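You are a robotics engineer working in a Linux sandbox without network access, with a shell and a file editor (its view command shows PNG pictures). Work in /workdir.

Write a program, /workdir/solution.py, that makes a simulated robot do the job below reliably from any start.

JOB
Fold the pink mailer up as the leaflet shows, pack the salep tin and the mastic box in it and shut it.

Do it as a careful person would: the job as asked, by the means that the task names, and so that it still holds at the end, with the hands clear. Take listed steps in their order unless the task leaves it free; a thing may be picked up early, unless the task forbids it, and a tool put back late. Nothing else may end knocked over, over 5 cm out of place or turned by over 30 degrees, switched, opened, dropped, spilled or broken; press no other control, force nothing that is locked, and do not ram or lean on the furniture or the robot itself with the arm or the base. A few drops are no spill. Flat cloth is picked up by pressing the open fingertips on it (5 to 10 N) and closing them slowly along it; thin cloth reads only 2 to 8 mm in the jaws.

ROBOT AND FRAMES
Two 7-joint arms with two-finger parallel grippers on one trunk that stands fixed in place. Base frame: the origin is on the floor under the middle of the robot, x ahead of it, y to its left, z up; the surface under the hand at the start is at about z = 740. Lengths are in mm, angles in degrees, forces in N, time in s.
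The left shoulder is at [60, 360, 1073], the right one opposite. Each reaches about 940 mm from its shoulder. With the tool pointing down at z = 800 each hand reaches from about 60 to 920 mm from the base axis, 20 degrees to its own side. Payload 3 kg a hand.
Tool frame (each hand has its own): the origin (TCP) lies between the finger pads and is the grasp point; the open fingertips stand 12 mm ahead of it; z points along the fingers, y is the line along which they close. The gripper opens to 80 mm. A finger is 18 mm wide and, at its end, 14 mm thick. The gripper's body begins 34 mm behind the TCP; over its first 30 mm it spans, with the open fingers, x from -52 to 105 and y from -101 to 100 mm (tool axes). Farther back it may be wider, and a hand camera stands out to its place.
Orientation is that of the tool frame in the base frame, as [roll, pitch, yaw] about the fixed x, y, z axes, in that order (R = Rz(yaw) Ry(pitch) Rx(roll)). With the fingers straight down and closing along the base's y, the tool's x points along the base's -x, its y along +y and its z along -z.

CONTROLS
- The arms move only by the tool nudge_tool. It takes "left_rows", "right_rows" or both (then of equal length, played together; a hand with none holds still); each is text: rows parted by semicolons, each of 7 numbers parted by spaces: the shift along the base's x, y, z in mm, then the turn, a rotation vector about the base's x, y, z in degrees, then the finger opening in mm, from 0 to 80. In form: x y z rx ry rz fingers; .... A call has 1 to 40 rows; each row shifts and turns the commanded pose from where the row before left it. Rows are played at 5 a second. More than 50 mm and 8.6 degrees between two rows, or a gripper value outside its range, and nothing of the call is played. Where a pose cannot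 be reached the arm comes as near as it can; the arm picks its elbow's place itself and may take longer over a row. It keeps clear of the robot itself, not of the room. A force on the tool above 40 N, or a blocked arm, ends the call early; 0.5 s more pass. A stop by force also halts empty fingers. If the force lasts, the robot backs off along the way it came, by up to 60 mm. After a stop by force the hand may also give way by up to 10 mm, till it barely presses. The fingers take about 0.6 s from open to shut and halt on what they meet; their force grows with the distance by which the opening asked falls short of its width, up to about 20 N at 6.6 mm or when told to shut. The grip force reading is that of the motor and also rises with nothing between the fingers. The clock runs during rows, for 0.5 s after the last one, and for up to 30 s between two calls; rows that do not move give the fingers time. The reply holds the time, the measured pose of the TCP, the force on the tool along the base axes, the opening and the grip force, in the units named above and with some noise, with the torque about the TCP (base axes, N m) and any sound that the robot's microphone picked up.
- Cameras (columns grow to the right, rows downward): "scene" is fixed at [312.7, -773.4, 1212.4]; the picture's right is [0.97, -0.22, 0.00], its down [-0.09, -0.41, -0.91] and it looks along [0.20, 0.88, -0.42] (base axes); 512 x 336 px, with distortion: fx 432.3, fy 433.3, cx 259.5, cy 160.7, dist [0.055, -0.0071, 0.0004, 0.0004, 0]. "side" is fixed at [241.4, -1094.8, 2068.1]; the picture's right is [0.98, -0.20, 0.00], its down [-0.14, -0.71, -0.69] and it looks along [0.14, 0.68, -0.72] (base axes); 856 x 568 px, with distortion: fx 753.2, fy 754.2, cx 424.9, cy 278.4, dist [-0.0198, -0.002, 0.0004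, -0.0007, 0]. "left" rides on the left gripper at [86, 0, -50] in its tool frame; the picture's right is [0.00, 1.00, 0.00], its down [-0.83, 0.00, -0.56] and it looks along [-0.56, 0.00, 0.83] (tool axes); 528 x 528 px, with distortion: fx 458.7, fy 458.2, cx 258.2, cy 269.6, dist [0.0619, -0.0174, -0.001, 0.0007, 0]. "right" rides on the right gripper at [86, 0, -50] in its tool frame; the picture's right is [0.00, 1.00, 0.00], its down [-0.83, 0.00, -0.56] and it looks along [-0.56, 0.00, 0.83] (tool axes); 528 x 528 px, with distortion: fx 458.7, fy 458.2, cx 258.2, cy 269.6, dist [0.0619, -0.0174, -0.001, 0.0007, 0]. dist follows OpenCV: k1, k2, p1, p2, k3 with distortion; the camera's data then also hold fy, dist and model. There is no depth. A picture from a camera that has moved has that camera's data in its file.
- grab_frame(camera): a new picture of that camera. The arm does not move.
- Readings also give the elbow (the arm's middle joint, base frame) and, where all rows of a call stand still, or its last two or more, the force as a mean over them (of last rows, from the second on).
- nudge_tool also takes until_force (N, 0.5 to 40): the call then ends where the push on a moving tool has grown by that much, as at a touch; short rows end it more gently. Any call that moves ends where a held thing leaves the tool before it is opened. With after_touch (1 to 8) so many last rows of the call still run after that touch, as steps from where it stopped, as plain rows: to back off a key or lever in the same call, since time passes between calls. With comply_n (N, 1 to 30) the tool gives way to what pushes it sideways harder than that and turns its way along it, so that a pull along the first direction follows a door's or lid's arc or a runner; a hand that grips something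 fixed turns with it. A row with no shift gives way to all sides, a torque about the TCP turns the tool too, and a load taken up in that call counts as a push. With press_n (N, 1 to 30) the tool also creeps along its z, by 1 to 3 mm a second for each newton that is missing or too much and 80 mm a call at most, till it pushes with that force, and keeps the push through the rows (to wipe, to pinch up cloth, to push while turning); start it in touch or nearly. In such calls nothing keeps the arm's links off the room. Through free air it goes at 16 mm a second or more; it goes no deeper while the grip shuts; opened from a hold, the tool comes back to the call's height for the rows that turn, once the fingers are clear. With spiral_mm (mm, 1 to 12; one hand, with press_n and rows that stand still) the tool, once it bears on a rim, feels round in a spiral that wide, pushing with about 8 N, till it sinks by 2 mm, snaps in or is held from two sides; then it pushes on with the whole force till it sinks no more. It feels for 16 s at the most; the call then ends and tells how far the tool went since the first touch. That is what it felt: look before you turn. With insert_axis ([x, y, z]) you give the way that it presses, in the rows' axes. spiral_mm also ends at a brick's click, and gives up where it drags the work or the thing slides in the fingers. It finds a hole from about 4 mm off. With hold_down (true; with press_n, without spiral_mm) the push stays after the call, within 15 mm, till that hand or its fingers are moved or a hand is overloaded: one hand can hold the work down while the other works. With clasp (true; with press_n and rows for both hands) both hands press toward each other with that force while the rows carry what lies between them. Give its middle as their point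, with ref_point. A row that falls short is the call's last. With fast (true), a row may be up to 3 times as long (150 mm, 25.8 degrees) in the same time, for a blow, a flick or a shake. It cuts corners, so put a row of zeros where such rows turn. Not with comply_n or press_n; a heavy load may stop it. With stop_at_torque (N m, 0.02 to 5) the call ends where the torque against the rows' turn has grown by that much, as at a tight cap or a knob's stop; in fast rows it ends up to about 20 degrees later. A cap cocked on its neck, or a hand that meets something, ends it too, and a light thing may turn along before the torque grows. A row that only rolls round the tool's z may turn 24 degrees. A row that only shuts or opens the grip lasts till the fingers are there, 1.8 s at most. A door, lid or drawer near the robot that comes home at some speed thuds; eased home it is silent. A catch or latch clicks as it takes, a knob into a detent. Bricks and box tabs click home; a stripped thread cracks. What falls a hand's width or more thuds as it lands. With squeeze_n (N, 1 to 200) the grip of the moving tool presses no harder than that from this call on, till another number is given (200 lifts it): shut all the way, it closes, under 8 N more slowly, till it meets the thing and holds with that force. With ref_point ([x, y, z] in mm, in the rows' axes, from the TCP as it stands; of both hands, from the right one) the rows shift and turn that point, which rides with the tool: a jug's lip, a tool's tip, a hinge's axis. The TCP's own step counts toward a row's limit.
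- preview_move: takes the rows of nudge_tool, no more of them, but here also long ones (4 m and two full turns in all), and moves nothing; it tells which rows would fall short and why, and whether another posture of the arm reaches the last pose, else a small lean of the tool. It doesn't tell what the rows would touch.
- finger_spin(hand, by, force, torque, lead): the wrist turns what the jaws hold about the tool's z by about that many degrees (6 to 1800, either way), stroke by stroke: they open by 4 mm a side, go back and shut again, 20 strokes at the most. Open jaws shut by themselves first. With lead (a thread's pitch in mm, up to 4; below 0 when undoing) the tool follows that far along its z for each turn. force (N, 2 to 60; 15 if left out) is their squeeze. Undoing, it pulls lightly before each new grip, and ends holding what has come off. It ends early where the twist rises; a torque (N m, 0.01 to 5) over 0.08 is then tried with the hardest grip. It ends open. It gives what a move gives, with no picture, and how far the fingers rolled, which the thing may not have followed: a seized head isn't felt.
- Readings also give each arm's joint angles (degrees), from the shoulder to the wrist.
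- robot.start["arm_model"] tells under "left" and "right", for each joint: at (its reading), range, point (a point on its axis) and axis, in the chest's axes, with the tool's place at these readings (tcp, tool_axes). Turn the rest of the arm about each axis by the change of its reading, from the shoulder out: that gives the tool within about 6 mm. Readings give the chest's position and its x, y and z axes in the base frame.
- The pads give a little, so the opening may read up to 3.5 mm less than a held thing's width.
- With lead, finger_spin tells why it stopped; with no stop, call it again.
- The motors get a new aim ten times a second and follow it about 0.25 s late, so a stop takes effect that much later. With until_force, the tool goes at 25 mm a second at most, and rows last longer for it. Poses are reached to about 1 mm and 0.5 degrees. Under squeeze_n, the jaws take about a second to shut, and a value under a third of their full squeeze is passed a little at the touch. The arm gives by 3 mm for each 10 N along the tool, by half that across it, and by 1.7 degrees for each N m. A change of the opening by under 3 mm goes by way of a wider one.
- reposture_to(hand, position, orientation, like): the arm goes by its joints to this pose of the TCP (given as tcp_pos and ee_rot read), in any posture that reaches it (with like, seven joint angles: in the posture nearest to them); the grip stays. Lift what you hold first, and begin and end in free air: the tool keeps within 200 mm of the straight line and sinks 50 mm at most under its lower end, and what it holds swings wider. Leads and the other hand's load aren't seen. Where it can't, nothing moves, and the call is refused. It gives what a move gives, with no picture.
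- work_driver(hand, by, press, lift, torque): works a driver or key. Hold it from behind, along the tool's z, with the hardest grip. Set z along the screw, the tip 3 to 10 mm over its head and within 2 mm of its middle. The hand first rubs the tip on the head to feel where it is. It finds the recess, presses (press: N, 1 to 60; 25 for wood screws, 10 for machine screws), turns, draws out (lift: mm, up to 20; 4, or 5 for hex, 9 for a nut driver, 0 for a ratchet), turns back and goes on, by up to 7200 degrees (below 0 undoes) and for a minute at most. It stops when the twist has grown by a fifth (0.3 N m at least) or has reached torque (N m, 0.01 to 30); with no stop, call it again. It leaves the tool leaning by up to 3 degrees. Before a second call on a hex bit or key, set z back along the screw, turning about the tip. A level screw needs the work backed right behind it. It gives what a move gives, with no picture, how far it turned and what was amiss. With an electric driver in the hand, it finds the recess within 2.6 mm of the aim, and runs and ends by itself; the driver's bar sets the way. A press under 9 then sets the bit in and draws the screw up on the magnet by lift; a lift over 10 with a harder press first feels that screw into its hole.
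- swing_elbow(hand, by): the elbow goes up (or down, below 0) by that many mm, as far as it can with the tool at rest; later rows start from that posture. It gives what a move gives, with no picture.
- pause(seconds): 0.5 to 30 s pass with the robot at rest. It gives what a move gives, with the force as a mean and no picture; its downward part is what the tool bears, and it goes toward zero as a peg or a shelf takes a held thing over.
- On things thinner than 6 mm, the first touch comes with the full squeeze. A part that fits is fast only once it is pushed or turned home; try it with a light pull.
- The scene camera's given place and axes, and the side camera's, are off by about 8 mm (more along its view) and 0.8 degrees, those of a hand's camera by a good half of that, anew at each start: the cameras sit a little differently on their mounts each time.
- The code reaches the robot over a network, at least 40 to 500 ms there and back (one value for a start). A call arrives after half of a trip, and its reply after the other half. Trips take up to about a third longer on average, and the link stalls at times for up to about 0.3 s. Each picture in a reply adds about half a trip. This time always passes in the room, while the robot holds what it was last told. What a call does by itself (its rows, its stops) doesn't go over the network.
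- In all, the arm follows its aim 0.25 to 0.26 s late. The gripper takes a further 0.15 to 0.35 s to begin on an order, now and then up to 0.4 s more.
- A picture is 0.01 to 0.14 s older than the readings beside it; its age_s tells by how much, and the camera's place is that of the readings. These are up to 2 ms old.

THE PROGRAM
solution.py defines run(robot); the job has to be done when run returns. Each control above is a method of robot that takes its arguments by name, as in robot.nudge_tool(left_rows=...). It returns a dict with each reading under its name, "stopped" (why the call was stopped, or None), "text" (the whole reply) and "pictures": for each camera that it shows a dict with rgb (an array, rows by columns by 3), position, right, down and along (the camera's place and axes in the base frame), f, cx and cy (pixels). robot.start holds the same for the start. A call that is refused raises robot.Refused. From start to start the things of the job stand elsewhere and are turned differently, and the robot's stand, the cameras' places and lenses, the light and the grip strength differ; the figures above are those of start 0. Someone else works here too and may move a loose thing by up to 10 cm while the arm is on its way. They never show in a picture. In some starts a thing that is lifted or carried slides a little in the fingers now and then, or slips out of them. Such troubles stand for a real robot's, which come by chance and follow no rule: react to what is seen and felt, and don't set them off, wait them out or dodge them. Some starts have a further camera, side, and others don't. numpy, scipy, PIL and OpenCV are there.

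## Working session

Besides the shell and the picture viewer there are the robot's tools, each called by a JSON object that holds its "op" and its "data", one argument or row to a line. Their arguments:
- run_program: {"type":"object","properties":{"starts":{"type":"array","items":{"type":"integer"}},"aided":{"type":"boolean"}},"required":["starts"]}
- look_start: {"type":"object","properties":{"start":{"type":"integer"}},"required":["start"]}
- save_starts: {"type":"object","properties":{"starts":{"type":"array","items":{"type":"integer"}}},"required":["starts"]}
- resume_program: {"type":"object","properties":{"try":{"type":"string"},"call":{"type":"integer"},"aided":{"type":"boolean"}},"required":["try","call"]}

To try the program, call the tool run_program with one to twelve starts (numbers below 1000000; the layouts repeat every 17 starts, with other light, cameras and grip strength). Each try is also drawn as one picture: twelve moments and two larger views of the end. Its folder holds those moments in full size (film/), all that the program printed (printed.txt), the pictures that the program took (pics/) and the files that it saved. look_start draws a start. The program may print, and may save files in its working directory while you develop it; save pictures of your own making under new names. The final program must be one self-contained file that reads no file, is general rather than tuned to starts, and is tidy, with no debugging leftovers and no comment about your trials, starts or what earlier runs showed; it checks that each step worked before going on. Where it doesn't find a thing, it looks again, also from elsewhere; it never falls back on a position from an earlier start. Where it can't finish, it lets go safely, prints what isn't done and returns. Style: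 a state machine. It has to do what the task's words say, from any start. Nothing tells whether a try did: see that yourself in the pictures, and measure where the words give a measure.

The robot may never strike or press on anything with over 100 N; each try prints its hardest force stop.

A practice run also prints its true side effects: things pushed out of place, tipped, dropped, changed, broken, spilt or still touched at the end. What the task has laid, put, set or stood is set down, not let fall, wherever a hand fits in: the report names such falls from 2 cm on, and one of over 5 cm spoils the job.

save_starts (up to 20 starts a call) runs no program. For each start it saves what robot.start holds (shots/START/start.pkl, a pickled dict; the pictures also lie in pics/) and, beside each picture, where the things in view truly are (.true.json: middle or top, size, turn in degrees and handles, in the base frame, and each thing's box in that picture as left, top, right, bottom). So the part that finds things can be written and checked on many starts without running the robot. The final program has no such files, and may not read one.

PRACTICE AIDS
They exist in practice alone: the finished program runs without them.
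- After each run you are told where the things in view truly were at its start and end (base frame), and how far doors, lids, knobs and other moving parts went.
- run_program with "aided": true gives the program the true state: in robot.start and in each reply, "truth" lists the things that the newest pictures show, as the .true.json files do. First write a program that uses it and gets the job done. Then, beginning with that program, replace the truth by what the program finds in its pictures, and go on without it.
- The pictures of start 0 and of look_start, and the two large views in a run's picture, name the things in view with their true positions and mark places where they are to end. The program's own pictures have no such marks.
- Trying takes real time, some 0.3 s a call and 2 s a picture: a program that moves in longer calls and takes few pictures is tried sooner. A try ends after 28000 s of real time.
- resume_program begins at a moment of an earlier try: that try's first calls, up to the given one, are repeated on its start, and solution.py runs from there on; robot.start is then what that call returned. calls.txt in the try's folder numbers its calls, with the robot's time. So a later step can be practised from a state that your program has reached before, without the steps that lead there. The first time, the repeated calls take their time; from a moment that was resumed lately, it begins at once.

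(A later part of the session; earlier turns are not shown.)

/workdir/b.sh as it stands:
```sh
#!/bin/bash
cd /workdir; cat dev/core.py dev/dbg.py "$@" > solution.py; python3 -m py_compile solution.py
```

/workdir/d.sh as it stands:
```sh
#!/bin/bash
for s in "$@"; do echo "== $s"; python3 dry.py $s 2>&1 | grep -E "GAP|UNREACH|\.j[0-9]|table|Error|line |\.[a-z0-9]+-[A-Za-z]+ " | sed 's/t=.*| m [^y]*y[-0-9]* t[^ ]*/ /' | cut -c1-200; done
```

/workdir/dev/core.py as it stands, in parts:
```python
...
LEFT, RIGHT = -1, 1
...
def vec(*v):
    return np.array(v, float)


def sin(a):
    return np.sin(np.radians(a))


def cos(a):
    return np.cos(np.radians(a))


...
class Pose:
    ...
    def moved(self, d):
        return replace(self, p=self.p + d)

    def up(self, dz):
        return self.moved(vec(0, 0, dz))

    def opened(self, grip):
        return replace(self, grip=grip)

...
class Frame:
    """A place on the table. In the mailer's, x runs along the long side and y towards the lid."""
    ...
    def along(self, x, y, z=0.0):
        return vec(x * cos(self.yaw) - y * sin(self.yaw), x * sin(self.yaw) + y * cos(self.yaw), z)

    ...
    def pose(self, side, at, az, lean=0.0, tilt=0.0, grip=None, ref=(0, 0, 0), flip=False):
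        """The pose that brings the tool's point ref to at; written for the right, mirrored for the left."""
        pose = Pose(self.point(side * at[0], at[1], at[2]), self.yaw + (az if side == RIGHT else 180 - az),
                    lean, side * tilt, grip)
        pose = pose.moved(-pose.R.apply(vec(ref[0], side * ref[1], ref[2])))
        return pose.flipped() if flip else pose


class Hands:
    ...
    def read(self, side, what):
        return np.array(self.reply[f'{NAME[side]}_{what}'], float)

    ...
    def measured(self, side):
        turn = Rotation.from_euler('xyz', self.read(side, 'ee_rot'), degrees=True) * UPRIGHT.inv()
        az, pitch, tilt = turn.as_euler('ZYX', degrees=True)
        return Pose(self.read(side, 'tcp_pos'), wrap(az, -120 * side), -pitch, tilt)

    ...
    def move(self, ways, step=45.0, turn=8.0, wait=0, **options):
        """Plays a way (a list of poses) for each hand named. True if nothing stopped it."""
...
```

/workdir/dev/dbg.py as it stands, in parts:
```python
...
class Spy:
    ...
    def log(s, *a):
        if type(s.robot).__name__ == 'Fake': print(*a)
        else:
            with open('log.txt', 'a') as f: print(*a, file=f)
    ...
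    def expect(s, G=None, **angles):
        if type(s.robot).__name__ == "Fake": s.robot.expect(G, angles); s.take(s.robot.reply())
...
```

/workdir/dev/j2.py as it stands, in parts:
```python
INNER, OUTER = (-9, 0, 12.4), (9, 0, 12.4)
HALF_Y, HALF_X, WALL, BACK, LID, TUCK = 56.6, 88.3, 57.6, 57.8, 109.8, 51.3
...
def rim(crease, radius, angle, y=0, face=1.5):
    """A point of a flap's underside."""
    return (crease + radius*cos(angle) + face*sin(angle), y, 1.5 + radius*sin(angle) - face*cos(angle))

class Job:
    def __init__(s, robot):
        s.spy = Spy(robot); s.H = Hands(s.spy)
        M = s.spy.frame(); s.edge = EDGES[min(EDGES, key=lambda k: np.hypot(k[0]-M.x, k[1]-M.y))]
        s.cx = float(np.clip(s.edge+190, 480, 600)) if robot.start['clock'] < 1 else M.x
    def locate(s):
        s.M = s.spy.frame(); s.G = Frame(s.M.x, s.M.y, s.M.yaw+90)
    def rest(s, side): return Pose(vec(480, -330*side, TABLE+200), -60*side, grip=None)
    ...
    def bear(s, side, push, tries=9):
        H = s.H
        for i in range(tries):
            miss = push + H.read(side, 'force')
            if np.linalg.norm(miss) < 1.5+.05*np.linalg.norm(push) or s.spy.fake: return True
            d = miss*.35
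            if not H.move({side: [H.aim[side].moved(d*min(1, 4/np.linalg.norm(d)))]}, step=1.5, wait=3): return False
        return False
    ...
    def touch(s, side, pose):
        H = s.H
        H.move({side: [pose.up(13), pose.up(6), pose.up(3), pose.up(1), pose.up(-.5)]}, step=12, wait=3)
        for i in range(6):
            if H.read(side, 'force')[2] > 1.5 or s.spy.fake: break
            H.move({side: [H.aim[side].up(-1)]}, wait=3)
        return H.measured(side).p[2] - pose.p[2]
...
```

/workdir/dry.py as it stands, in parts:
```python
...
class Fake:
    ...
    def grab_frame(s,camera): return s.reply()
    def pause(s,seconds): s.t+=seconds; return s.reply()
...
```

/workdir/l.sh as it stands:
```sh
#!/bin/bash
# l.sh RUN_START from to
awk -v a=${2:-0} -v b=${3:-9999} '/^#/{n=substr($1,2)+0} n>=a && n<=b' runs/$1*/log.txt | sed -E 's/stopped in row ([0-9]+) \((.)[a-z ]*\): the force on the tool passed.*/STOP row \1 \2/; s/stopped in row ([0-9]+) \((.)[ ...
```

{"op": "run_program", "data": {
  "starts": [15,14],
  "aided": true
}}

```text
start 15: the program ran to its end; ended at 232 s after 76 calls; force stops 0; side effects: parcel left inner is still touched; picture: runs/038_start15/film.png
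truly, at the start (base frame, mm): pink mailer middle [599.0, 77.0, 741.0], turned 180.0 degrees; salep tin middle [537.0, 322.0, 748.0], turned 17.0 degrees; pink mailer inside top [599.0, 73.0, 743.0], turned 180.0 degrees; mastic box middle [590.0, -238.0, 748.0], turned 162.0 degrees; pink mailer tuck flap middle [598.0, -173.0, 741.0], turned to -0.0 degrees (shut 90.0, open 0.0); pink mailer lid middle [598.0, -93.0, 741.0], turned to -0.0 degrees (shut 90.0, open 0.0); pink mailer right lid wing middle [500.0, -93.0, 741.0], turned to 0.0 degrees (shut 90.0, open 0.0); pink mailer back wall middle [599.0, -9.0, 741.0], turned to -0.0 degrees (shut 90.0, open 0.0); pink mailer left lid wing middle [697.0, -94.0, 741.0], turned to 0.0 degrees (shut 90.0, open 0.0); pink mailer right front ear middle [489.0, 161.0, 741.0], turned to -0.0 degrees (shut 90.0, open 0.0); pink mailer right back ear middle [489.0, -7.0, 741.0], turned to 0.0 degrees (shut 90.0, open 0.0); pink mailer front wall middle [599.0, 162.0, 741.0], turned to 0.0 degrees (shut 90.0, open 0.0); pink mailer left back ear middle [709.0, -8.0, 741.0], turned to 0.0 degrees (shut 90.0, open 0.0); pink mailer right outer wall middle [482.0, 77.0, 741.0], turned to -0.0 degrees (shut 90.0, open 0.0); pink mailer right wall top middle [449.0, 77.0, 741.0], turned to 0.0 degrees (shut 90.0, open 0.0); pink mailer right inner wall middle [417.0, 77.0, 741.0], turned to 0.0 degrees (shut 90.0, open 0.0)
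truly, at the end (base frame, mm): pink mailer middle [520.0, -59.0, 742.0], turned -90.0 degrees; salep tin middle [542.0, 350.0, 748.0], turned 0.0 degrees; pink mailer inside top [524.0, -59.0, 743.0], turned -90.0 degrees; mastic box middle [543.0, -349.0, 748.0], turned 180.0 degrees; pink mailer left inner wall middle [520.0, 123.0, 741.0], turned to 0.3 degrees (shut 90.0, open 0.0); pink mailer left wall top middle [520.0, 91.0, 741.0], turned to -0.2 degrees (shut 90.0, open 0.0); pink mailer left outer wall middle [520.0, 59.0, 742.0], turned to -0.1 degrees (shut 90.0, open 0.0); pink mailer left back ear middle [581.0, 51.0, 769.0], turned to -1.1 degrees (shut 90.0, open 0.0); pink mailer left front ear middle [460.0, 51.0, 769.0], turned to -0.5 degrees (shut 90.0, open 0.0); pink mailer left lid wing middle [590.0, 39.0, 854.0], turned to 0.5 degrees (shut 90.0, open 0.0); pink mailer back wall middle [581.0, -59.0, 770.0], turned to 80.9 degrees (shut 90.0, open 0.0); pink mailer front wall middle [460.0, -59.0, 770.0], turned to 84.0 degrees (shut 90.0, open 0.0); pink mailer lid middle [590.0, -59.0, 854.0], turned to 4.1 degrees (shut 90.0, open 0.0); pink mailer right inner wall middle [520.0, -241.0, 742.0], turned to -0.0 degrees (shut 90.0, open 0.0); pink mailer right lid wing middle [591.0, -157.0, 854.0], turned to 0.2 degrees (shut 90.0, open 0.0); pink mailer right front ear middle [460.0, -169.0, 769.0], turned to -0.5 degrees (shut 90.0, open 0.0)
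truly, parts that move: pink mailer tuck flap turns from 90 (shut) to 0 (open) degrees: -0 at the start, -30.6 to 91.1 on the way, -0.8 at the end; pink mailer lid turns from 90 (shut) to 0 (open) degrees: -0 at the start, -0 to 16.3 on the way, 4.1 at the end; pink mailer right lid wing turns from 90 (shut) to 0 (open) degrees: 0 at the start, 0 to 0.3 on the way, 0.2 at the end; pink mailer back wall turns from 90 (shut) to 0 (open) degrees: -0 at the start, -0.1 to 138.2 on the way, 80.9 at the end; pink mailer left lid wing turns from 90 (shut) to 0 (open) degrees: 0 at the start, 0 to 0.6 on the way, 0.5 at the end; pink mailer right front ear turns from 90 (shut) to 0 (open) degrees: -0 at the start, -10.5 to -0 on the way, -0.5 at the end; pink mailer right back ear turns from 90 (shut) to 0 (open) degrees: 0 at the start, -1.1 to 0.2 on the way, -1.1 at the end; pink mailer front wall turns from 90 (shut) to 0 (open) degrees: 0 at the start, 0 to 141.5 on the way, 84 at the end

start 14: the program ran to its end; ended at 240 s after 81 calls; force stops 0; side effects: parcel left inner is still touched; picture: runs/038_start14/film.png
truly, at the start (base frame, mm): pink mailer middle [600.0, -2.0, 741.0], turned 30.0 degrees; salep tin middle [677.0, 289.0, 748.0], turned 65.0 degrees; pink mailer inside top [598.0, 1.0, 743.0], turned 30.0 degrees; mastic box middle [685.0, -333.0, 748.0], turned 76.0 degrees; pink mailer tuck flap middle [474.0, 213.0, 741.0], turned to -0.0 degrees (shut 90.0, open 0.0); pink mailer right lid wing middle [599.0, 194.0, 741.0], turned to 0.0 degrees (shut 90.0, open 0.0); pink mailer lid middle [515.0, 144.0, 741.0], turned to -0.0 degrees (shut 90.0, open 0.0); pink mailer left front ear middle [547.0, -130.0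, 741.0], turned to -0.0 degrees (shut 90.0, open 0.0); pink mailer right back ear middle [652.0, 125.0, 741.0], turned to 0.0 degrees (shut 90.0, open 0.0); pink mailer left lid wing middle [429.0, 96.0, 741.0], turned to 0.0 degrees (shut 90.0, open 0.0); pink mailer back wall middle [557.0, 72.0, 741.0], turned to -0.0 degrees (shut 90.0, open 0.0); pink mailer front wall middle [642.0, -76.0, 741.0], turned to 0.0 degrees (shut 90.0, open 0.0); pink mailer left outer wall middle [498.0, -61.0, 741.0], turned to -0.0 degrees (shut 90.0, open 0.0); pink mailer left wall top middle [470.0, -78.0, 741.0], turned to -0.0 degrees (shut 90.0, open 0.0); pink mailer left inner wall middle [442.0, -94.0, 741.0], turned to -0.0 degrees (shut 90.0, open 0.0); pink mailer left back ear middle [462.0, 15.0, 741.0], turned to 0.0 degrees (shut 90.0, open 0.0)
truly, at the end (base frame, mm): pink mailer middle [507.0, -82.0, 746.0], turned -102.0 degrees; salep tin middle [600.0, 349.0, 748.0], turned 0.0 degrees; pink mailer inside top [511.0, -83.0, 747.0], turned -102.0 degrees; mastic box middle [600.0, -350.0, 748.0], turned 0.0 degrees; pink mailer left inner wall middle [545.0, 95.0, 742.0], turned to 2.1 degrees (shut 90.0, open 0.0); pink mailer left wall top middle [538.0, 64.0, 743.0], turned to 2.3 degrees (shut 90.0, open 0.0); pink mailer left outer wall middle [532.0, 33.0, 746.0], turned to -8.3 degrees (shut 90.0, open 0.0); pink mailer left front ear middle [472.0, 37.0, 778.0], turned to -0.4 degrees (shut 90.0, open 0.0); pink mailer left back ear middle [602.0, 9.0, 772.0], turned to 0.6 degrees (shut 90.0, open 0.0); pink mailer left lid wing middle [618.0, -9.0, 851.0], turned to 0.1 degrees (shut 90.0, open 0.0); pink mailer front wall middle [449.0, -71.0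, 774.0], turned to 84.5 degrees (shut 90.0, open 0.0); pink mailer right lid wing middle [578.0, -201.0, 843.0], turned to 0.3 degrees (shut 90.0, open 0.0); pink mailer back wall middle [580.0, -98.0, 768.0], turned to 51.2 degrees (shut 90.0, open 0.0); pink mailer right inner wall middle [470.0, -260.0, 742.0], turned to 0.8 degrees (shut 90.0, open 0.0); pink mailer right wall top middle [477.0, -228.0, 742.0], turned to 0.7 degrees (shut 90.0, open 0.0); pink mailer right back ear middle [557.0, -205.0, 762.0], turned to -0.7 degrees (shut 90.0, open 0.0)
truly, parts that move: pink mailer tuck flap turns from 90 (shut) to 0 (open) degrees: -0 at the start, -47 to 88.8 on the way, -3 at the end; pink mailer right lid wing turns from 90 (shut) to 0 (open) degrees: 0 at the start, 0 to 0.3 on the way, 0.3 at the end; pink mailer lid turns from 90 (shut) to 0 (open) degrees: -0 at the start, -0 to 73.7 on the way, 38.1 at the end; pink mailer left front ear turns from 90 (shut) to 0 (open) degrees: -0 at the start, -13.4 to -0 on the way, -0.4 at the end; pink mailer right back ear turns from 90 (shut) to 0 (open) degrees: 0 at the start, -0.9 to 0.4 on the way, -0.7 at the end; pink mailer left lid wing turns from 90 (shut) to 0 (open) degrees: 0 at the start, 0 to 0.1 on the way, 0.1 at the end; pink mailer back wall turns from 90 (shut) to 0 (open) degrees: -0 at the start, -0.1 to 97.7 on the way, 51.2 at the end; pink mailer front wall turns from 90 (shut) to 0 (open) degrees: 0 at the start, 0 to 142.8 on the way, 84.5 at the end
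```

```bash
cd /workdir; W=170 ./l.sh 038_start15 | grep -v -E "bear|touch|park" | tail -16;  W=170 ./l.sh 038_start14 | grep -v -E "bear|touch|park" | tail -24
```

```text
59 lift R[-26.4 240.4 53.9] f[-1.4 2.4 -2.7] g9 | F=84 T=68 | m 543 30 y-179 
60 lift R[-26.4 238.6 49.8] f[0.3 3.7 1.1] g9 | F=84 T=69 | m 543 30 y-179 
61 lift R[-28.1 240.3 48.1] f[-0.1 -1.8 2.7] g2 | F=84 T=70 | m 543 30 y-179 
62 tuck L[59.1 -301.9 199.8] f[-0.4 -0.2 -0.1] g70 | T=71 | m 545 30 y-179 
63 tuck R[-25.9 223.6 51.5] f[-0.2 -0.5 2.7] g2 | T=91 | m 519 -59 y-90 
64 tuck L[-182.0 1.2 39.1] f[-0.5 0.2 -0.6] g70 | F=84 T=91 | m 519 -59 y-90 
65 hold L[-182.2 1.7 17.2] f[0.1 -1.1 4.2] g70 | F=84 T=91 | m 519 -59 y-90 
68 tuck R[-26.3 213.6 107.5] f[-0.1 0.6 -0.4] g2 | F=84 B=12 LID=10 T=70 lo=-2 lt=1 li=1 | m 519 -59 744 y-90 
69 tuck R[-26.2 175.2 168.2] f[-0.5 1.7 -1.0] g2 | F=84 B=36 LID=12 T=45 lo=-1 | m 519 -59 743 y-90 
70 tuck R[-26.8 87.0 215.2] f[1.3 2.2 1.7] g2 | F=84 B=72 LID=10 T=11 | m 518 -59 y-90 
71 tuck R[-26.1 -26.5 201.9] f[1.0 -0.4 3.8] g2 | F=84 B=108 LID=9 T=-8 | m 518 -59 y-90 
72 tuck R[-26.5 -110.0 133.0] f[-0.5 -1.0 3.1] g2 | F=84 B=137 LID=16 T=-31 lbe=-2 | m 519 -59 y-90 
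73 tuck | F=84 B=138 LID=14 T=-30 lbe=-5 | m 520 -59 y-90 
74 tuck R[-26.5 72.2 218.5] f[-1.7 -0.1 4.0] g2 | F=84 B=82 LID=5 lbe=-1 rbe=-1 | m 520 -59 y-90 
75 tuck R[-27.4 71.8 218.8] f[0.2 0.2 0.5] g49 | F=84 B=81 LID=4 lbe=-1 rbe=-1 | m 520 -59 y-90 
76 tuck R[271.7 -40.0 200.0] f[-0.6 0.1 -0.3] g49 | F=84 B=81 LID=4 lbe=-1 | m 520 -59 y-90 
44 tuck L[28.5 143.3 113.2] f[0.9 0.1 0.4] g69.6 R[-28.4 294.8 110.5] f[-0.7 0.3 0.6] g0 | F=85 | m 601 31 y179 
45 tuck L[28.7 139.5 39.5] f[-0.6 0.1 0.6] g69.6 R[-26.8 294.9 38.4] f[-0.1 -0.4 0.5] g0 | F=85 | m 601 31 y179 
48 hold L[28.6 141.3 18.2] f[-0.3 -0.2 -0.9] g69 | F=85 | m 601 31 y179 
53 lift R[-26.2 288.4 12.7] f[1.5 2.7 3.2] g0 | F=85 | m 601 30 y179 
dz 0.2 error 1.3 load 4.2
59 lift R[-25.6 279.3 43.1] f[-1.4 7.6 0.3] g0 | F=85 T=36 | m 600 32 y180 
60 lift R[-25.3 266.1 56.7] f[-0.1 -0.0 -0.6] g49 | F=85 T=12 | m 600 32 y180 
61 lift R[-25.1 255.8 19.1] f[-0.8 -0.2 -0.8] g49 | F=85 T=12 | m 600 32 y180 
62 lift R[-23.9 239.8 54.9] f[-1.4 3.9 -2.9] g10 | F=85 T=70 | m 599 33 y-180 
63 lift R[-24.5 237.3 49.6] f[0.3 2.8 1.1] g10 | F=85 T=70 | m 599 33 y-180 
64 lift R[-24.5 240.0 48.6] f[-1.7 1.0 2.4] g2 | F=85 T=71 | m 599 33 y-180 
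65 tuck L[121.5 -295.4 202.1] f[0.6 0.2 0.5] g69 | T=70 | m 600 34 y180 
66 tuck R[-24.3 223.4 54.8] f[-0.0 0.0 0.5] g2 | F=85 LID=2 T=89 | m 538 -43 y-103 right hand out of reach, approached as far as the arm can: row 21 (row 21: joint 1, 2 a
67 tuck L[-160.8 -46.1 39.1] f[-0.7 -0.3 0.5] g69 | F=85 LID=2 T=89 | m 538 -43 y-103 
68 hold L[-160.0 -45.0 19.0] f[0.2 0.2 -0.1] g69 | F=85 LID=2 T=89 | m 538 -43 y-103 
73 tuck R[-24.1 213.0 111.6] f[-2.6 -0.4 -1.8] g2 | F=85 B=13 LID=10 T=68 lo=-4 lt=2 li=2 | m 537 -43 746 y-103 
74 tuck R[-19.4 178.5 172.7] f[-4.1 -2.3 -4.2] g2 | F=85 B=35 LID=11 T=46 lo=-12 lt=4 li=7 | m 534 -43 751 y-104 t2 
75 tuck R[-5.3 101.2 223.0] f[-11.5 2.6 3.0] g3 | F=85 B=67 LID=9 T=17 lo=-22 lt=6 li=11 | m 525 -41 752 y-107 t5 
76 tuck R[13.9 2.7 210.4] f[-24.3 0.9 7.6] g4 | F=85 B=58 LID=72 T=-22 lo=-40 lt=5 li=9 | m 512 -48 769 y-108 t12 
77 tuck R[-7.5 -85.6 137.5] f[-0.3 -0.1 2.1] g2 | F=85 B=97 LID=74 T=-47 lo=-19 lt=-2 li=-1 | m 510 -91 759 y-100 t8 
78 tuck | F=85 B=98 LID=72 T=-47 lo=-18 lt=-1 li=-1 | m 511 -91 758 y-100 t7 
79 tuck R[-30.7 95.7 221.7] f[2.0 0.0 0.2] g2 | F=84 B=52 LID=38 T=-3 lo=-6 lt=3 li=3 | m 508 -81 758 y-102 t3 
80 tuck R[-33.1 96.4 221.6] f[-0.0 0.5 0.1] g50 | F=84 B=51 LID=38 T=-3 lo=-8 lt=2 li=2 | m 507 -82 746 y-102 t2 
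81 tuck R[282.2 40.9 206.6] f[-0.4 0.8 0.7] g50 | F=84 B=51 lo=-8 lt=2 li=2 | m 507 -82 746 y-102 t2 
```

```bash
cd /workdir; cat > dev/j3.py <<'E'
class Job3(Job):
    def ears(s, side, end=128):
        H = s.H; s.locate(); M = s.M; k = 'lr'[side > 0]
        def back(a, r=44):
            g = np.interp(a, (40, 105), (76, 6))
            return M.pose(side, (85+r*cos(a)+1.5*sin(a), 60-r*sin(a)+1.5*cos(a), 29), -max(a, 0), np.interp(a, (10, 60), (-28, -14)), 0, grip=g, ref=(0, -g/2, 12.4))
        a = back(0).moved(M.along(0, 8, 0))
        H.move({side: [a.moved(M.along(side*70, 0, 80)), a.moved(M.along(side*45, 0, 0)), a]}, step=30)
        for t0, t1 in ((0, 60), (60, end)):
            H.move({side: [back(t) for t in np.linspace(t0, t1, 9)[1:]]}, wait=1); s.spy.expect(**{k+'be': t1})
        s.spy.pause(seconds=4)
        H.move({side: [back(t) for t in np.linspace(end, 62, 6)[1:]]+[back(62).up(45)]}); s.spy.expect(**{k+'be': 70})
        def front(a, r=40):
            return M.pose(side, (85+r*cos(a)+1.5*sin(a), -60+r*sin(a)-1.5*cos(a)+np.interp(a, (88, 105), (0, 12)), 25), -90, -10, 0, grip=0, ref=(-9, 14, 12.4))
        a = front(0).moved(M.along(0, -10, 0))
        H.move({side: [a.up(50), a]}, step=30)
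        H.move({side: [front(t) for t in np.linspace(0, end, 14)]}, wait=1); s.spy.expect(**{k+'fe': end})
        s.spy.pause(seconds=4)
        H.move({side: [front(t) for t in np.linspace(end, 55, 6)[1:]]+[front(55).up(45)]}); s.spy.expect(**{k+'fe': 70})
    def side(s, side):
        H = s.H; s.locate(); M = s.M; k = 'lr'[side > 0]; R = 120.2; inward = M.along(-side, 0, 0)
        P = lambda at, tilt, lean=0, g=0, depth=0: M.pose(side, at, -90, lean, tilt, grip=g, ref=(0, g/2+14, 12.4-depth))
        a = P(rim(HALF_X, R+5, 0), 1)
        H.move({side: [a.up(60), a.up(25)]}, wait=1)
        dz = s.touch(side, a)
        H.move({side: [H.aim[side].moved(inward*4)]}, step=2, wait=3)
        s.bear(side, inward*5 + vec(0, 0, -.5), 6)
        error = (H.measured(side).p - P(rim(HALF_X, R, 0), 1).p) @ inward; load = (H.aim[side].p - H.measured(side).p) @ inward
        s.spy.log('dz %.1f error %.1f load %.1f' % (dz, error, load))
        error = min(error, 0) + max(error-1, 0); e = inward*error
        for t0, t1 in ((0, 10), (10, 22), (22, 36)):
            H.move({side: [P(rim(HALF_X, R-load-t/20, t), np.interp(t, (6, 25), (1, -15))).moved(e) for t in np.linspace(t0, t1, 6)[1:]]}, wait=1)
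        s.spy.expect(**{k+'o': 12})
        H.move({side: [P(rim(HALF_X, R+12, 36), -15), P(rim(HALF_X, R+14, 12), -15, depth=14)]}, step=15, wait=2)
        arc = lambda t: P(rim(HALF_X, R-2, t), np.interp(t, (12, 30, 65), (-15, -25, -25)), np.interp(t, (30, 60), (0, -12)), 0, 14).moved(e)
        for t0, t1 in ((12, 35), (35, 65)):
            H.move({side: [arc(t) for t in np.linspace(t0, t1, 9)]}, step=8, wait=1); s.spy.expect(**{k+'o': t1})
        H.move({side: [P(rim(HALF_X, R-16, t), -15, -12, 40) for t in np.linspace(70, 92, 6)]}, step=8, wait=1); s.spy.expect(**{k+'o': 90})
        def over(f, rho, g, tilt=-12, corner=14):
            top = vec(HALF_X, 59.6) + 6.7*vec(-sin(f/2), cos(f/2)); p = top + rho*vec(-sin(f), cos(f)) + 1.5*vec(cos(f), sin(f))
            return M.pose(side, (p[0], 0, p[1]), -90, -12, tilt, grip=g, ref=(0, g/2+corner, 12.4))
        for f0, f1 in ((0, 45), (45, 80)):
            H.move({side: [over(f, 42, 66) for f in np.linspace(f0, f1, 6)[1:]]}, step=8, wait=1); s.spy.expect(**{k+'t': f1/2, k+'i': f1/2})
        for f0, f1 in ((80, 110), (110, 140), (140, 175)):
            H.move({side: [over(f, np.interp(f, (80, 150), (30, 36)), np.interp(f, (90, 115, 140, 175), (66, 48, 35, 13)), np.interp(f, (110, 170), (-12, 0)), 0) for f in np.linspace(f0, f1, 6)[1:]]}, step=8, wait=1); s.spy.expect(**{k+'t': f1/2, k+'i': f1/2})
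        H.move({side: [M.pose(side, (85, 0, 24), -90, -12, 0, grip=0, ref=(0, 0, 12.4))]}, wait=4); s.spy.expect(**{k+'t': 90, k+'i': 90})
E
cat > dev/x5.py <<'E'
def run(robot):
    J = Job3(robot); H = J.H
    if J.spy.fake:
        G = Frame(520, -60, 270); J.spy.expect(G, F=84, B=82, LID=4)
        H.move({LEFT: [G.pose(LEFT, (188, 0, 0), 0, -20, grip=70, ref=OUTER)], RIGHT: [J.rest(RIGHT)]})
    J.ears(RIGHT); J.side(RIGHT)
    J.spy.grab_frame(camera='scene'); J.spy.grab_frame(camera='right')
    H.move({RIGHT: [H.aim[RIGHT].opened(30)]}, wait=3); H.move({RIGHT: [H.aim[RIGHT].up(80)]}, wait=5)
    J.spy.grab_frame(camera='scene'); J.spy.grab_frame(camera='right')
E
sed -i 's/s.edge = EDGES\[min/s.edge = 353 if robot.start["clock"] > 1 else EDGES[min/' dev/j2.py
./b.sh dev/j2.py dev/j3.py dev/x5.py; ./d.sh 15
```

```text
== 15
#4 ears:326   r.slab-LID -19@16; r.cam-F 2@16; r.block-rw 5@15
#6 ears:328   r.cam-F 4@0; r.slab-LID -11@0
#25 side:361   r.slab-rt 2@5; r.slab-ri 2@5; r.slab-ro 4@5
#26 side:362   r.slab-ro 4@0; r.slab-rt 4@0; r.slab-ri 4@0
#29 run:370   r.slab-ro 4@0; r.slab-rt 4@0; r.slab-ri 4@0
```

```bash
cd /workdir; python3 - <<'E'
s=open('dev/j3.py').read()
a=s.index("        def back(a, r=44):"); b=s.index("        a = back(0)")
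s=s[:a]+'''        def back(a):
            g = np.interp(a, (40, 90), (76, 36)); r = np.interp(a, (85, 105), (35, 45))
            return M.pose(side, (85+r*cos(a)+1.5*sin(a), 60-r*sin(a)+1.5*cos(a), 29), -min(a, 90), np.interp(a, (10, 60), (-28, -13)), 0, grip=g, ref=(-9, -g/2, 12.4))
'''+s[b:]
s=s.replace("(30, 36))", "(30, 32))").replace("(85, 0, 24)", "(85, 0, 27)")
open('dev/j3.py','w').write(s)
E
./b.sh dev/j2.py dev/j3.py dev/x5.py; ./d.sh 15
```

```text
== 15
#3 ears:326   r.slab-rfe 5@6; r.slab-F 3@9
```

```bash
cd /workdir; sed -i 's/1.5\*cos(a), 29)/1.5*cos(a), 31)/' dev/j3.py; ./b.sh dev/j2.py dev/j3.py dev/x5.py; tail -3 runs/038_start15/calls.txt | cut -c1-150
```

```text
74 226.0 s nudge_tool
75 228.9 s nudge_tool
76 231.8 s nudge_tool
```

{"op": "resume_program", "data": {
  "try": "038_start15",
  "call": 76,
  "aided": true
}}

```text
start 15: the program ran to its end; ended at 317 s after 43 calls; force stops 3, the hardest at 43 N; side effects: parcel front is still touched; picture: runs/039_start15/film.png
truly, at the start (base frame, mm): pink mailer middle [599.0, 77.0, 741.0], turned 180.0 degrees; salep tin middle [537.0, 322.0, 748.0], turned 17.0 degrees; pink mailer inside top [599.0, 73.0, 743.0], turned 180.0 degrees; mastic box middle [590.0, -238.0, 748.0], turned 162.0 degrees; pink mailer tuck flap middle [598.0, -173.0, 741.0], turned to -0.0 degrees (shut 90.0, open 0.0); pink mailer lid middle [598.0, -93.0, 741.0], turned to -0.0 degrees (shut 90.0, open 0.0); pink mailer right lid wing middle [500.0, -93.0, 741.0], turned to 0.0 degrees (shut 90.0, open 0.0); pink mailer back wall middle [599.0, -9.0, 741.0], turned to -0.0 degrees (shut 90.0, open 0.0); pink mailer left lid wing middle [697.0, -94.0, 741.0], turned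 to 0.0 degrees (shut 90.0, open 0.0); pink mailer right front ear middle [489.0, 161.0, 741.0], turned to -0.0 degrees (shut 90.0, open 0.0); pink mailer right back ear middle [489.0, -7.0, 741.0], turned to 0.0 degrees (shut 90.0, open 0.0); pink mailer front wall middle [599.0, 162.0, 741.0], turned to 0.0 degrees (shut 90.0, open 0.0); pink mailer left back ear middle [709.0, -8.0, 741.0], turned to 0.0 degrees (shut 90.0, open 0.0); pink mailer right outer wall middle [482.0, 77.0, 741.0], turned to -0.0 degrees (shut 90.0, open 0.0); pink mailer right wall top middle [449.0, 77.0, 741.0], turned to 0.0 degrees (shut 90.0, open 0.0); pink mailer right inner wall middle [417.0, 77.0, 741.0], turned to 0.0 degrees (shut 90.0, open 0.0)
truly, at the end (base frame, mm): pink mailer middle [545.0, 31.0, 742.0], turned 178.0 degrees; salep tin middle [542.0, 350.0, 748.0], turned 0.0 degrees; pink mailer inside top [545.0, 27.0, 744.0], turned 178.0 degrees; mastic box middle [543.0, -350.0, 748.0], turned 180.0 degrees; pink mailer front wall middle [548.0, 116.0, 741.0], turned to 0.5 degrees (shut 90.0, open 0.0); pink mailer right front ear middle [438.0, 118.0, 742.0], turned to 0.0 degrees (shut 90.0, open 0.0); pink mailer right wall top middle [396.0, 35.0, 742.0], turned to -0.2 degrees (shut 90.0, open 0.0); pink mailer right inner wall middle [364.0, 37.0, 742.0], turned to 0.2 degrees (shut 90.0, open 0.0); pink mailer right outer wall middle [428.0, 34.0, 742.0], turned to 0.0 degrees (shut 90.0, open 0.0); pink mailer right back ear middle [433.0, -50.0, 743.0], turned to 0.2 degrees (shut 90.0, open 0.0); pink mailer left front ear middle [658.0, 111.0, 742.0], turned to 0.1 degrees (shut 90.0, open 0.0); pink mailer left outer wall middle [663.0, 27.0,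 742.0], turned to 0.2 degrees (shut 90.0, open 0.0); pink mailer back wall middle [543.0, -55.0, 742.0], turned to -0.5 degrees (shut 90.0, open 0.0); pink mailer left wall top middle [695.0, 26.0, 742.0], turned to -0.1 degrees (shut 90.0, open 0.0); pink mailer right lid wing middle [442.0, -137.0, 743.0], turned to 0.3 degrees (shut 90.0, open 0.0); pink mailer left inner wall middle [727.0, 25.0, 742.0], turned to -0.0 degrees (shut 90.0, open 0.0)
truly, parts that move: pink mailer tuck flap turns from 90 (shut) to 0 (open) degrees: -0 at the start, -0 to -0 on the way, 0 at the end; pink mailer lid turns from 90 (shut) to 0 (open) degrees: -0 at the start, -0 to 0.2 on the way, -0 at the end; pink mailer right lid wing turns from 90 (shut) to 0 (open) degrees: 0 at the start, 0 to 0.4 on the way, 0.3 at the end; pink mailer back wall turns from 90 (shut) to 0 (open) degrees: -0 at the start, -1.1 to 2.2 on the way, -0.5 at the end; pink mailer left lid wing turns from 90 (shut) to 0 (open) degrees: 0 at the start, 0 to 0.5 on the way, 0.5 at the end; pink mailer right front ear turns from 90 (shut) to 0 (open) degrees: -0 at the start, -0 to 0.1 on the way, 0 at the end; pink mailer right back ear turns from 90 (shut) to 0 (open) degrees: 0 at the start, 0 to 0.2 on the way, 0.2 at the end; pink mailer front wall turns from 90 (shut) to 0 (open) degrees: 0 at the start, 0 to 35.7 on the way, 0.5 at the end
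```

```bash
cd /workdir; ls runs/039_start15; head -40 runs/039_start15/calls.txt | cut -c1-100; head -40 runs/038_start15/calls.txt | paste -sd' ' ; W=170 ./l.sh 038_start15 0 34; cat runs/039_start15/printed.txt | head
```

```text
calls.txt
film
film.png
log.txt
pics
printed.txt
q.txt
solution.py
1 5.6 s nudge_tool
2 6.8 s nudge_tool
3 9.1 s nudge_tool
4 11.6 s nudge_tool
5 13.2 s nudge_tool
6 14.7 s nudge_tool
7 17.1 s nudge_tool
8 18.3 s nudge_tool
9 20.2 s nudge_tool
10 23.1 s nudge_tool
11 24.7 s nudge_tool
12 25.9 s nudge_tool
13 29.6 s nudge_tool
14 31.0 s nudge_tool
15 33.3 s nudge_tool
16 35.6 s nudge_tool
17 37.3 s nudge_tool
18 39.0 s nudge_tool
19 40.9 s nudge_tool
20 42.5 s nudge_tool
21 44.2 s nudge_tool
22 45.6 s nudge_tool
23 48.3 s nudge_tool
24 50.1 s nudge_tool
25 52.0 s nudge_tool
26 54.2 s nudge_tool
27 55.7 s nudge_tool
28 57.2 s nudge_tool
29 60.7 s nudge_tool
30 65.4 s nudge_tool
31 68.3 s nudge_tool
32 71.3 s nudge_tool
33 73.6 s nudge_tool
34 74.8 s nudge_tool
35 77.0 s nudge_tool
36 78.9 s nudge_tool
37 80.5 s nudge_tool
38 82.2 s nudge_tool
39 87.6 s nudge_tool
40 118.2 s pause
1 5.6 s nudge_tool 2 6.9 s nudge_tool 3 9.2 s nudge_tool 4 11.7 s nudge_tool 5 13.3 s nudge_tool 6 14.6 s nudge_tool 7 17.1 s nudge_tool 8 18.4 s nudge_tool 9 20.3 s nudge_tool 10 23.1 s nudge_tool 11 24.8 s nudge_tool 12 26.1 s nudge_tool 13 29.8 s nudge_tool 14 31.3 s nudge_tool 15 33.5 s nudge_tool 16 35.8 s nudge_tool 17 37.7 s nudge_tool 18 39.4 s nudge_tool 19 41.2 s nudge_tool 20 42.9 s nudge_tool 21 44.6 s nudge_tool 22 46.1 s nudge_tool 23 48.7 s nudge_tool 24 50.6 s nudge_tool 25 52.5 s nudge_tool 26 56.8 s nudge_tool 27 57.8 s nudge_tool 28 59.3 s nudge_tool 29 62.8 s nudge_tool 30 67.1 s nudge_tool 31 69.0 s nudge_tool 32 72.0 s nudge_tool 33 74.5 s nudge_tool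 34 75.7 s nudge_tool 35 78.0 s nudge_tool 36 79.9 s nudge_tool 37 81.6 s nudge_tool 38 83.2 s nudge_tool 39 89.0 s nudge_tool 40 119.7 s pause
1 park L[62.0 -245.2 46.0] f[-0.1 -0.1 0.0] g80.0 R[119.3 407.0 199.1] f[-1.1 -0.2 -0.2] g79 | m 599 77 y180 
2 park L[62.2 -244.9 16.8] f[1.4 -0.1 -0.2] g80 | m 599 77 y180 
3 park L[62.3 -245.0 16.8] f[-0.1 -0.2 0.5] g55 | m 599 77 y180 
4 park L[56.5 -272.9 16.9] f[0.4 0.8 -0.3] g55 | m 599 77 y180 
5 park L[56.5 -272.9 17.1] f[0.4 0.3 0.1] g79 | m 599 77 y180 
6 park L[55.3 -273.2 137.4] f[0.7 0.3 -0.5] g79 | m 599 77 y180 
7 park L[118.9 -252.1 199.5] f[-0.6 0.4 -0.2] g79.5 R[9.3 315.6 47.0] f[0.4 0.7 1.1] g79 | m 599 77 y180 
8 park R[9.7 314.8 16.6] f[0.5 -0.9 0.4] g79 | m 599 77 y180 
9 park R[9.8 314.8 16.4] f[-0.6 -1.3 0.7] g48 | m 599 77 y180 
10 park R[56.3 426.4 17.2] f[0.3 0.1 -0.6] g48 | m 599 77 y180 
11 park R[56.3 426.5 17.3] f[0.1 -0.6 -0.9] g79 | m 599 77 y180 
12 park R[57.5 428.3 137.4] f[-0.6 -0.3 -0.6] g79 | m 599 77 y180 
13 front_up L[35.9 -132.4 162.5] f[1.0 -0.7 -0.6] g0.0 R[-25.5 26.5 164.8] f[-0.8 0.5 -0.7] g70 | m 599 77 y180 
14 front_up L[35.8 -133.7 37.0] f[0.4 -0.4 -0.3] g0.0 R[-24.3 26.6 40.5] f[0.2 0.7 -0.1] g70 | m 599 77 y180 
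15 touch L[35.5 -133.4 12.4] f[-0.4 -0.1 2.6] g0 | m 599 77 y180 
16 hold R[-24.0 26.4 18.1] f[0.3 -0.2 2.8] g70 | m 599 77 y180 
17 bear R[-23.5 26.1 17.8] f[1.5 2.6 10.0] g70 | m 600 77 y180 
18 bear R[-23.5 26.1 17.7] f[0.1 2.3 15.9] g70 | m 600 77 y180 
19 lift L[37.3 -129.5 12.4] f[1.3 -2.8 3.7] g0 | m 600 77 y180 
20 bear L[38.1 -127.8 12.7] f[-0.2 -3.9 1.1] g0 | m 600 77 y180 
21 bear L[38.1 -127.6 12.7] f[1.4 -7.4 1.8] g0 | m 600 77 y180 
22 bear L[37.5 -126.6 12.8] f[0.5 -7.6 -0.1] g0 | m 599 77 y-180 
dz -0.2 error 1.4 load 3.1
23 lift L[38.2 -116.0 46.5] f[2.2 -8.0 0.3] g0 | F=36 | m 600 77 y-180 
24 lift L[37.4 -104.4 57.6] f[-0.6 -0.3 -0.3] g49 | F=12 | m 600 77 y-180 
25 lift L[36.8 -94.5 19.6] f[-0.0 -0.1 -0.3] g49 | F=12 | m 600 77 y-180 
26 lift L[36.5 -75.9 59.2] f[-1.6 -2.0 -2.1] g10 | F=67 | m 600 74 y-180 
27 lift L[36.7 -74.4 53.9] f[-0.8 -3.0 -0.5] g10 | F=68 | m 600 74 y-180 
28 lift L[36.7 -76.1 53.1] f[-0.9 1.5 0.2] g2 | F=69 | m 600 74 y-180 
29 front_up R[121.8 403.7 199.2] f[0.5 0.4 0.4] g70 | F=70 | m 600 75 y-180 
30 front_up L[37.1 -74.6 53.1] f[-1.0 0.6 1.5] g2 | F=70 | m 544 48 y-180 
31 front_up L[35.9 -91.6 52.3] f[0.4 0.1 -0.3] g70 | F=39 | m 544 32 y-179 
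32 front_up L[58.4 -299.9 199.7] f[-0.3 0.8 -0.3] g70 | F=39 | m 544 32 y-179 
33 front_over L[-1.0 -137.0 95.8] f[0.1 0.6 0.4] g30.5 R[0.6 64.3 115.8] f[0.2 0.1 -0.1] g70 | F=39 | m 544 32 y-179 
34 front_over L[0.9 -136.9 25.5] f[0.5 0.5 -0.4] g30.5 R[-0.6 65.2 39.0] f[0.4 0.1 0.2] g70 | F=39 | m 544 32 y-179 
```

```bash
cd /workdir; cat dev/s2.py | cut -c1-200; for r in 022_start5 023_start5 024_start16; do echo == $r; W=200 ./l.sh $r | grep -v park | head -24; done
```

```text
INNER = (-9, 0, 12.4)
def both(H, F, pts, **kw):
    return H.move({s: [F.pose(s, p, 0, 1.0, grip=0, ref=INNER) for p in pts] for s in NAME}, **kw)

def clasp_up(H, spy, y, half, crease, force, rows, top=40):
    F = spy.frame(); r = half-crease
    both(H, F, [(half+7, y, 110)])
    H.sync()
    both(H, F, [(half+7, y, 25)], wait=1)
    both(H, F, [(half+7, y, 4)], step=6)
    H.press(NAME, 2, rows=5)
    H.move({s: [H.aim[s].up(0.5)] for s in NAME})
    spy.tag = ' clasp %d' % force
    H.move({s: [H.aim[s]] for s in NAME}, wait=7, press_n=force, clasp=True)
    H.move({s: [H.aim[s].up(r*sin(top))] for s in NAME}, step=r*sin(top)/rows, press_n=force, clasp=True)
    H.move({s: [H.aim[s].moved(F.along(s*35, 0, 0))] for s in NAME}, step=10)
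    H.sync()

def overfold(H, spy, y, half, crease, key, tests):
    F = spy.frame(); r = half-crease
    a = spy.angle(key)
    if a < 8 and type(spy.robot).__name__ != 'Fake': return
    both(H, F, [(half+10, y, 30), (half+10, y, 3)], step=8)
    way = [(crease+r*cos(t)+1, y, max(3, min(28, r*sin(t)-10))) for t in np.arange(a, 61, 10)]
    both(H, F, way, step=8)
    for th, w in tests:
        F = spy.frame()
        spy.tag = ' to %d' % th
        both(H, F, [(crease+26.5/np.tan(np.radians(th))+1.5/sin(th), y, 28)], step=8, wait=w)
        both(H, F, [(half+3, y, 28)], step=12)
    H.move({s: [H.aim[s]] for s in NAME}, wait=25)

def run(robot):
    spy = Spy(robot); H = Hands(spy)
    k = int(np.argmin([abs(spy.frame().y-v) for v in (81, -149, 213)]))
    f = (15, 22, 10)[k]
    clasp_up(H, spy, 182.5, 125.8, 77, f, 5)
    overfold(H, spy, 182.5, 125.8, 77, 'rw', [(70, 0), (90, 0), (110, 0), (130, 0), (130, 35)])
    H.move({s: [H.aim[s].up(90)] for s in NAME})
    clasp_up(H, spy, -80, 137, 85, f*0.6, 5)
    H.move({s: [H.aim[s].up(90)] for s in NAME})
    clasp_up(H, spy, 0, 208.5, 88.3, f*0.5, 10)
    H.move({s: [H.aim[s].up(90)] for s in NAME})
== 022_start5
== 023_start5
== 024_start16awk: fatal: cannot open file `runs/022_start5*/log.txt' for reading: No such file or directory
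awk: fatal: cannot open file `runs/023_start5*/log.txt' for reading: No such file or directory
awk: fatal: cannot open file `runs/024_start16*/log.txt' for reading: No such file or directory
```

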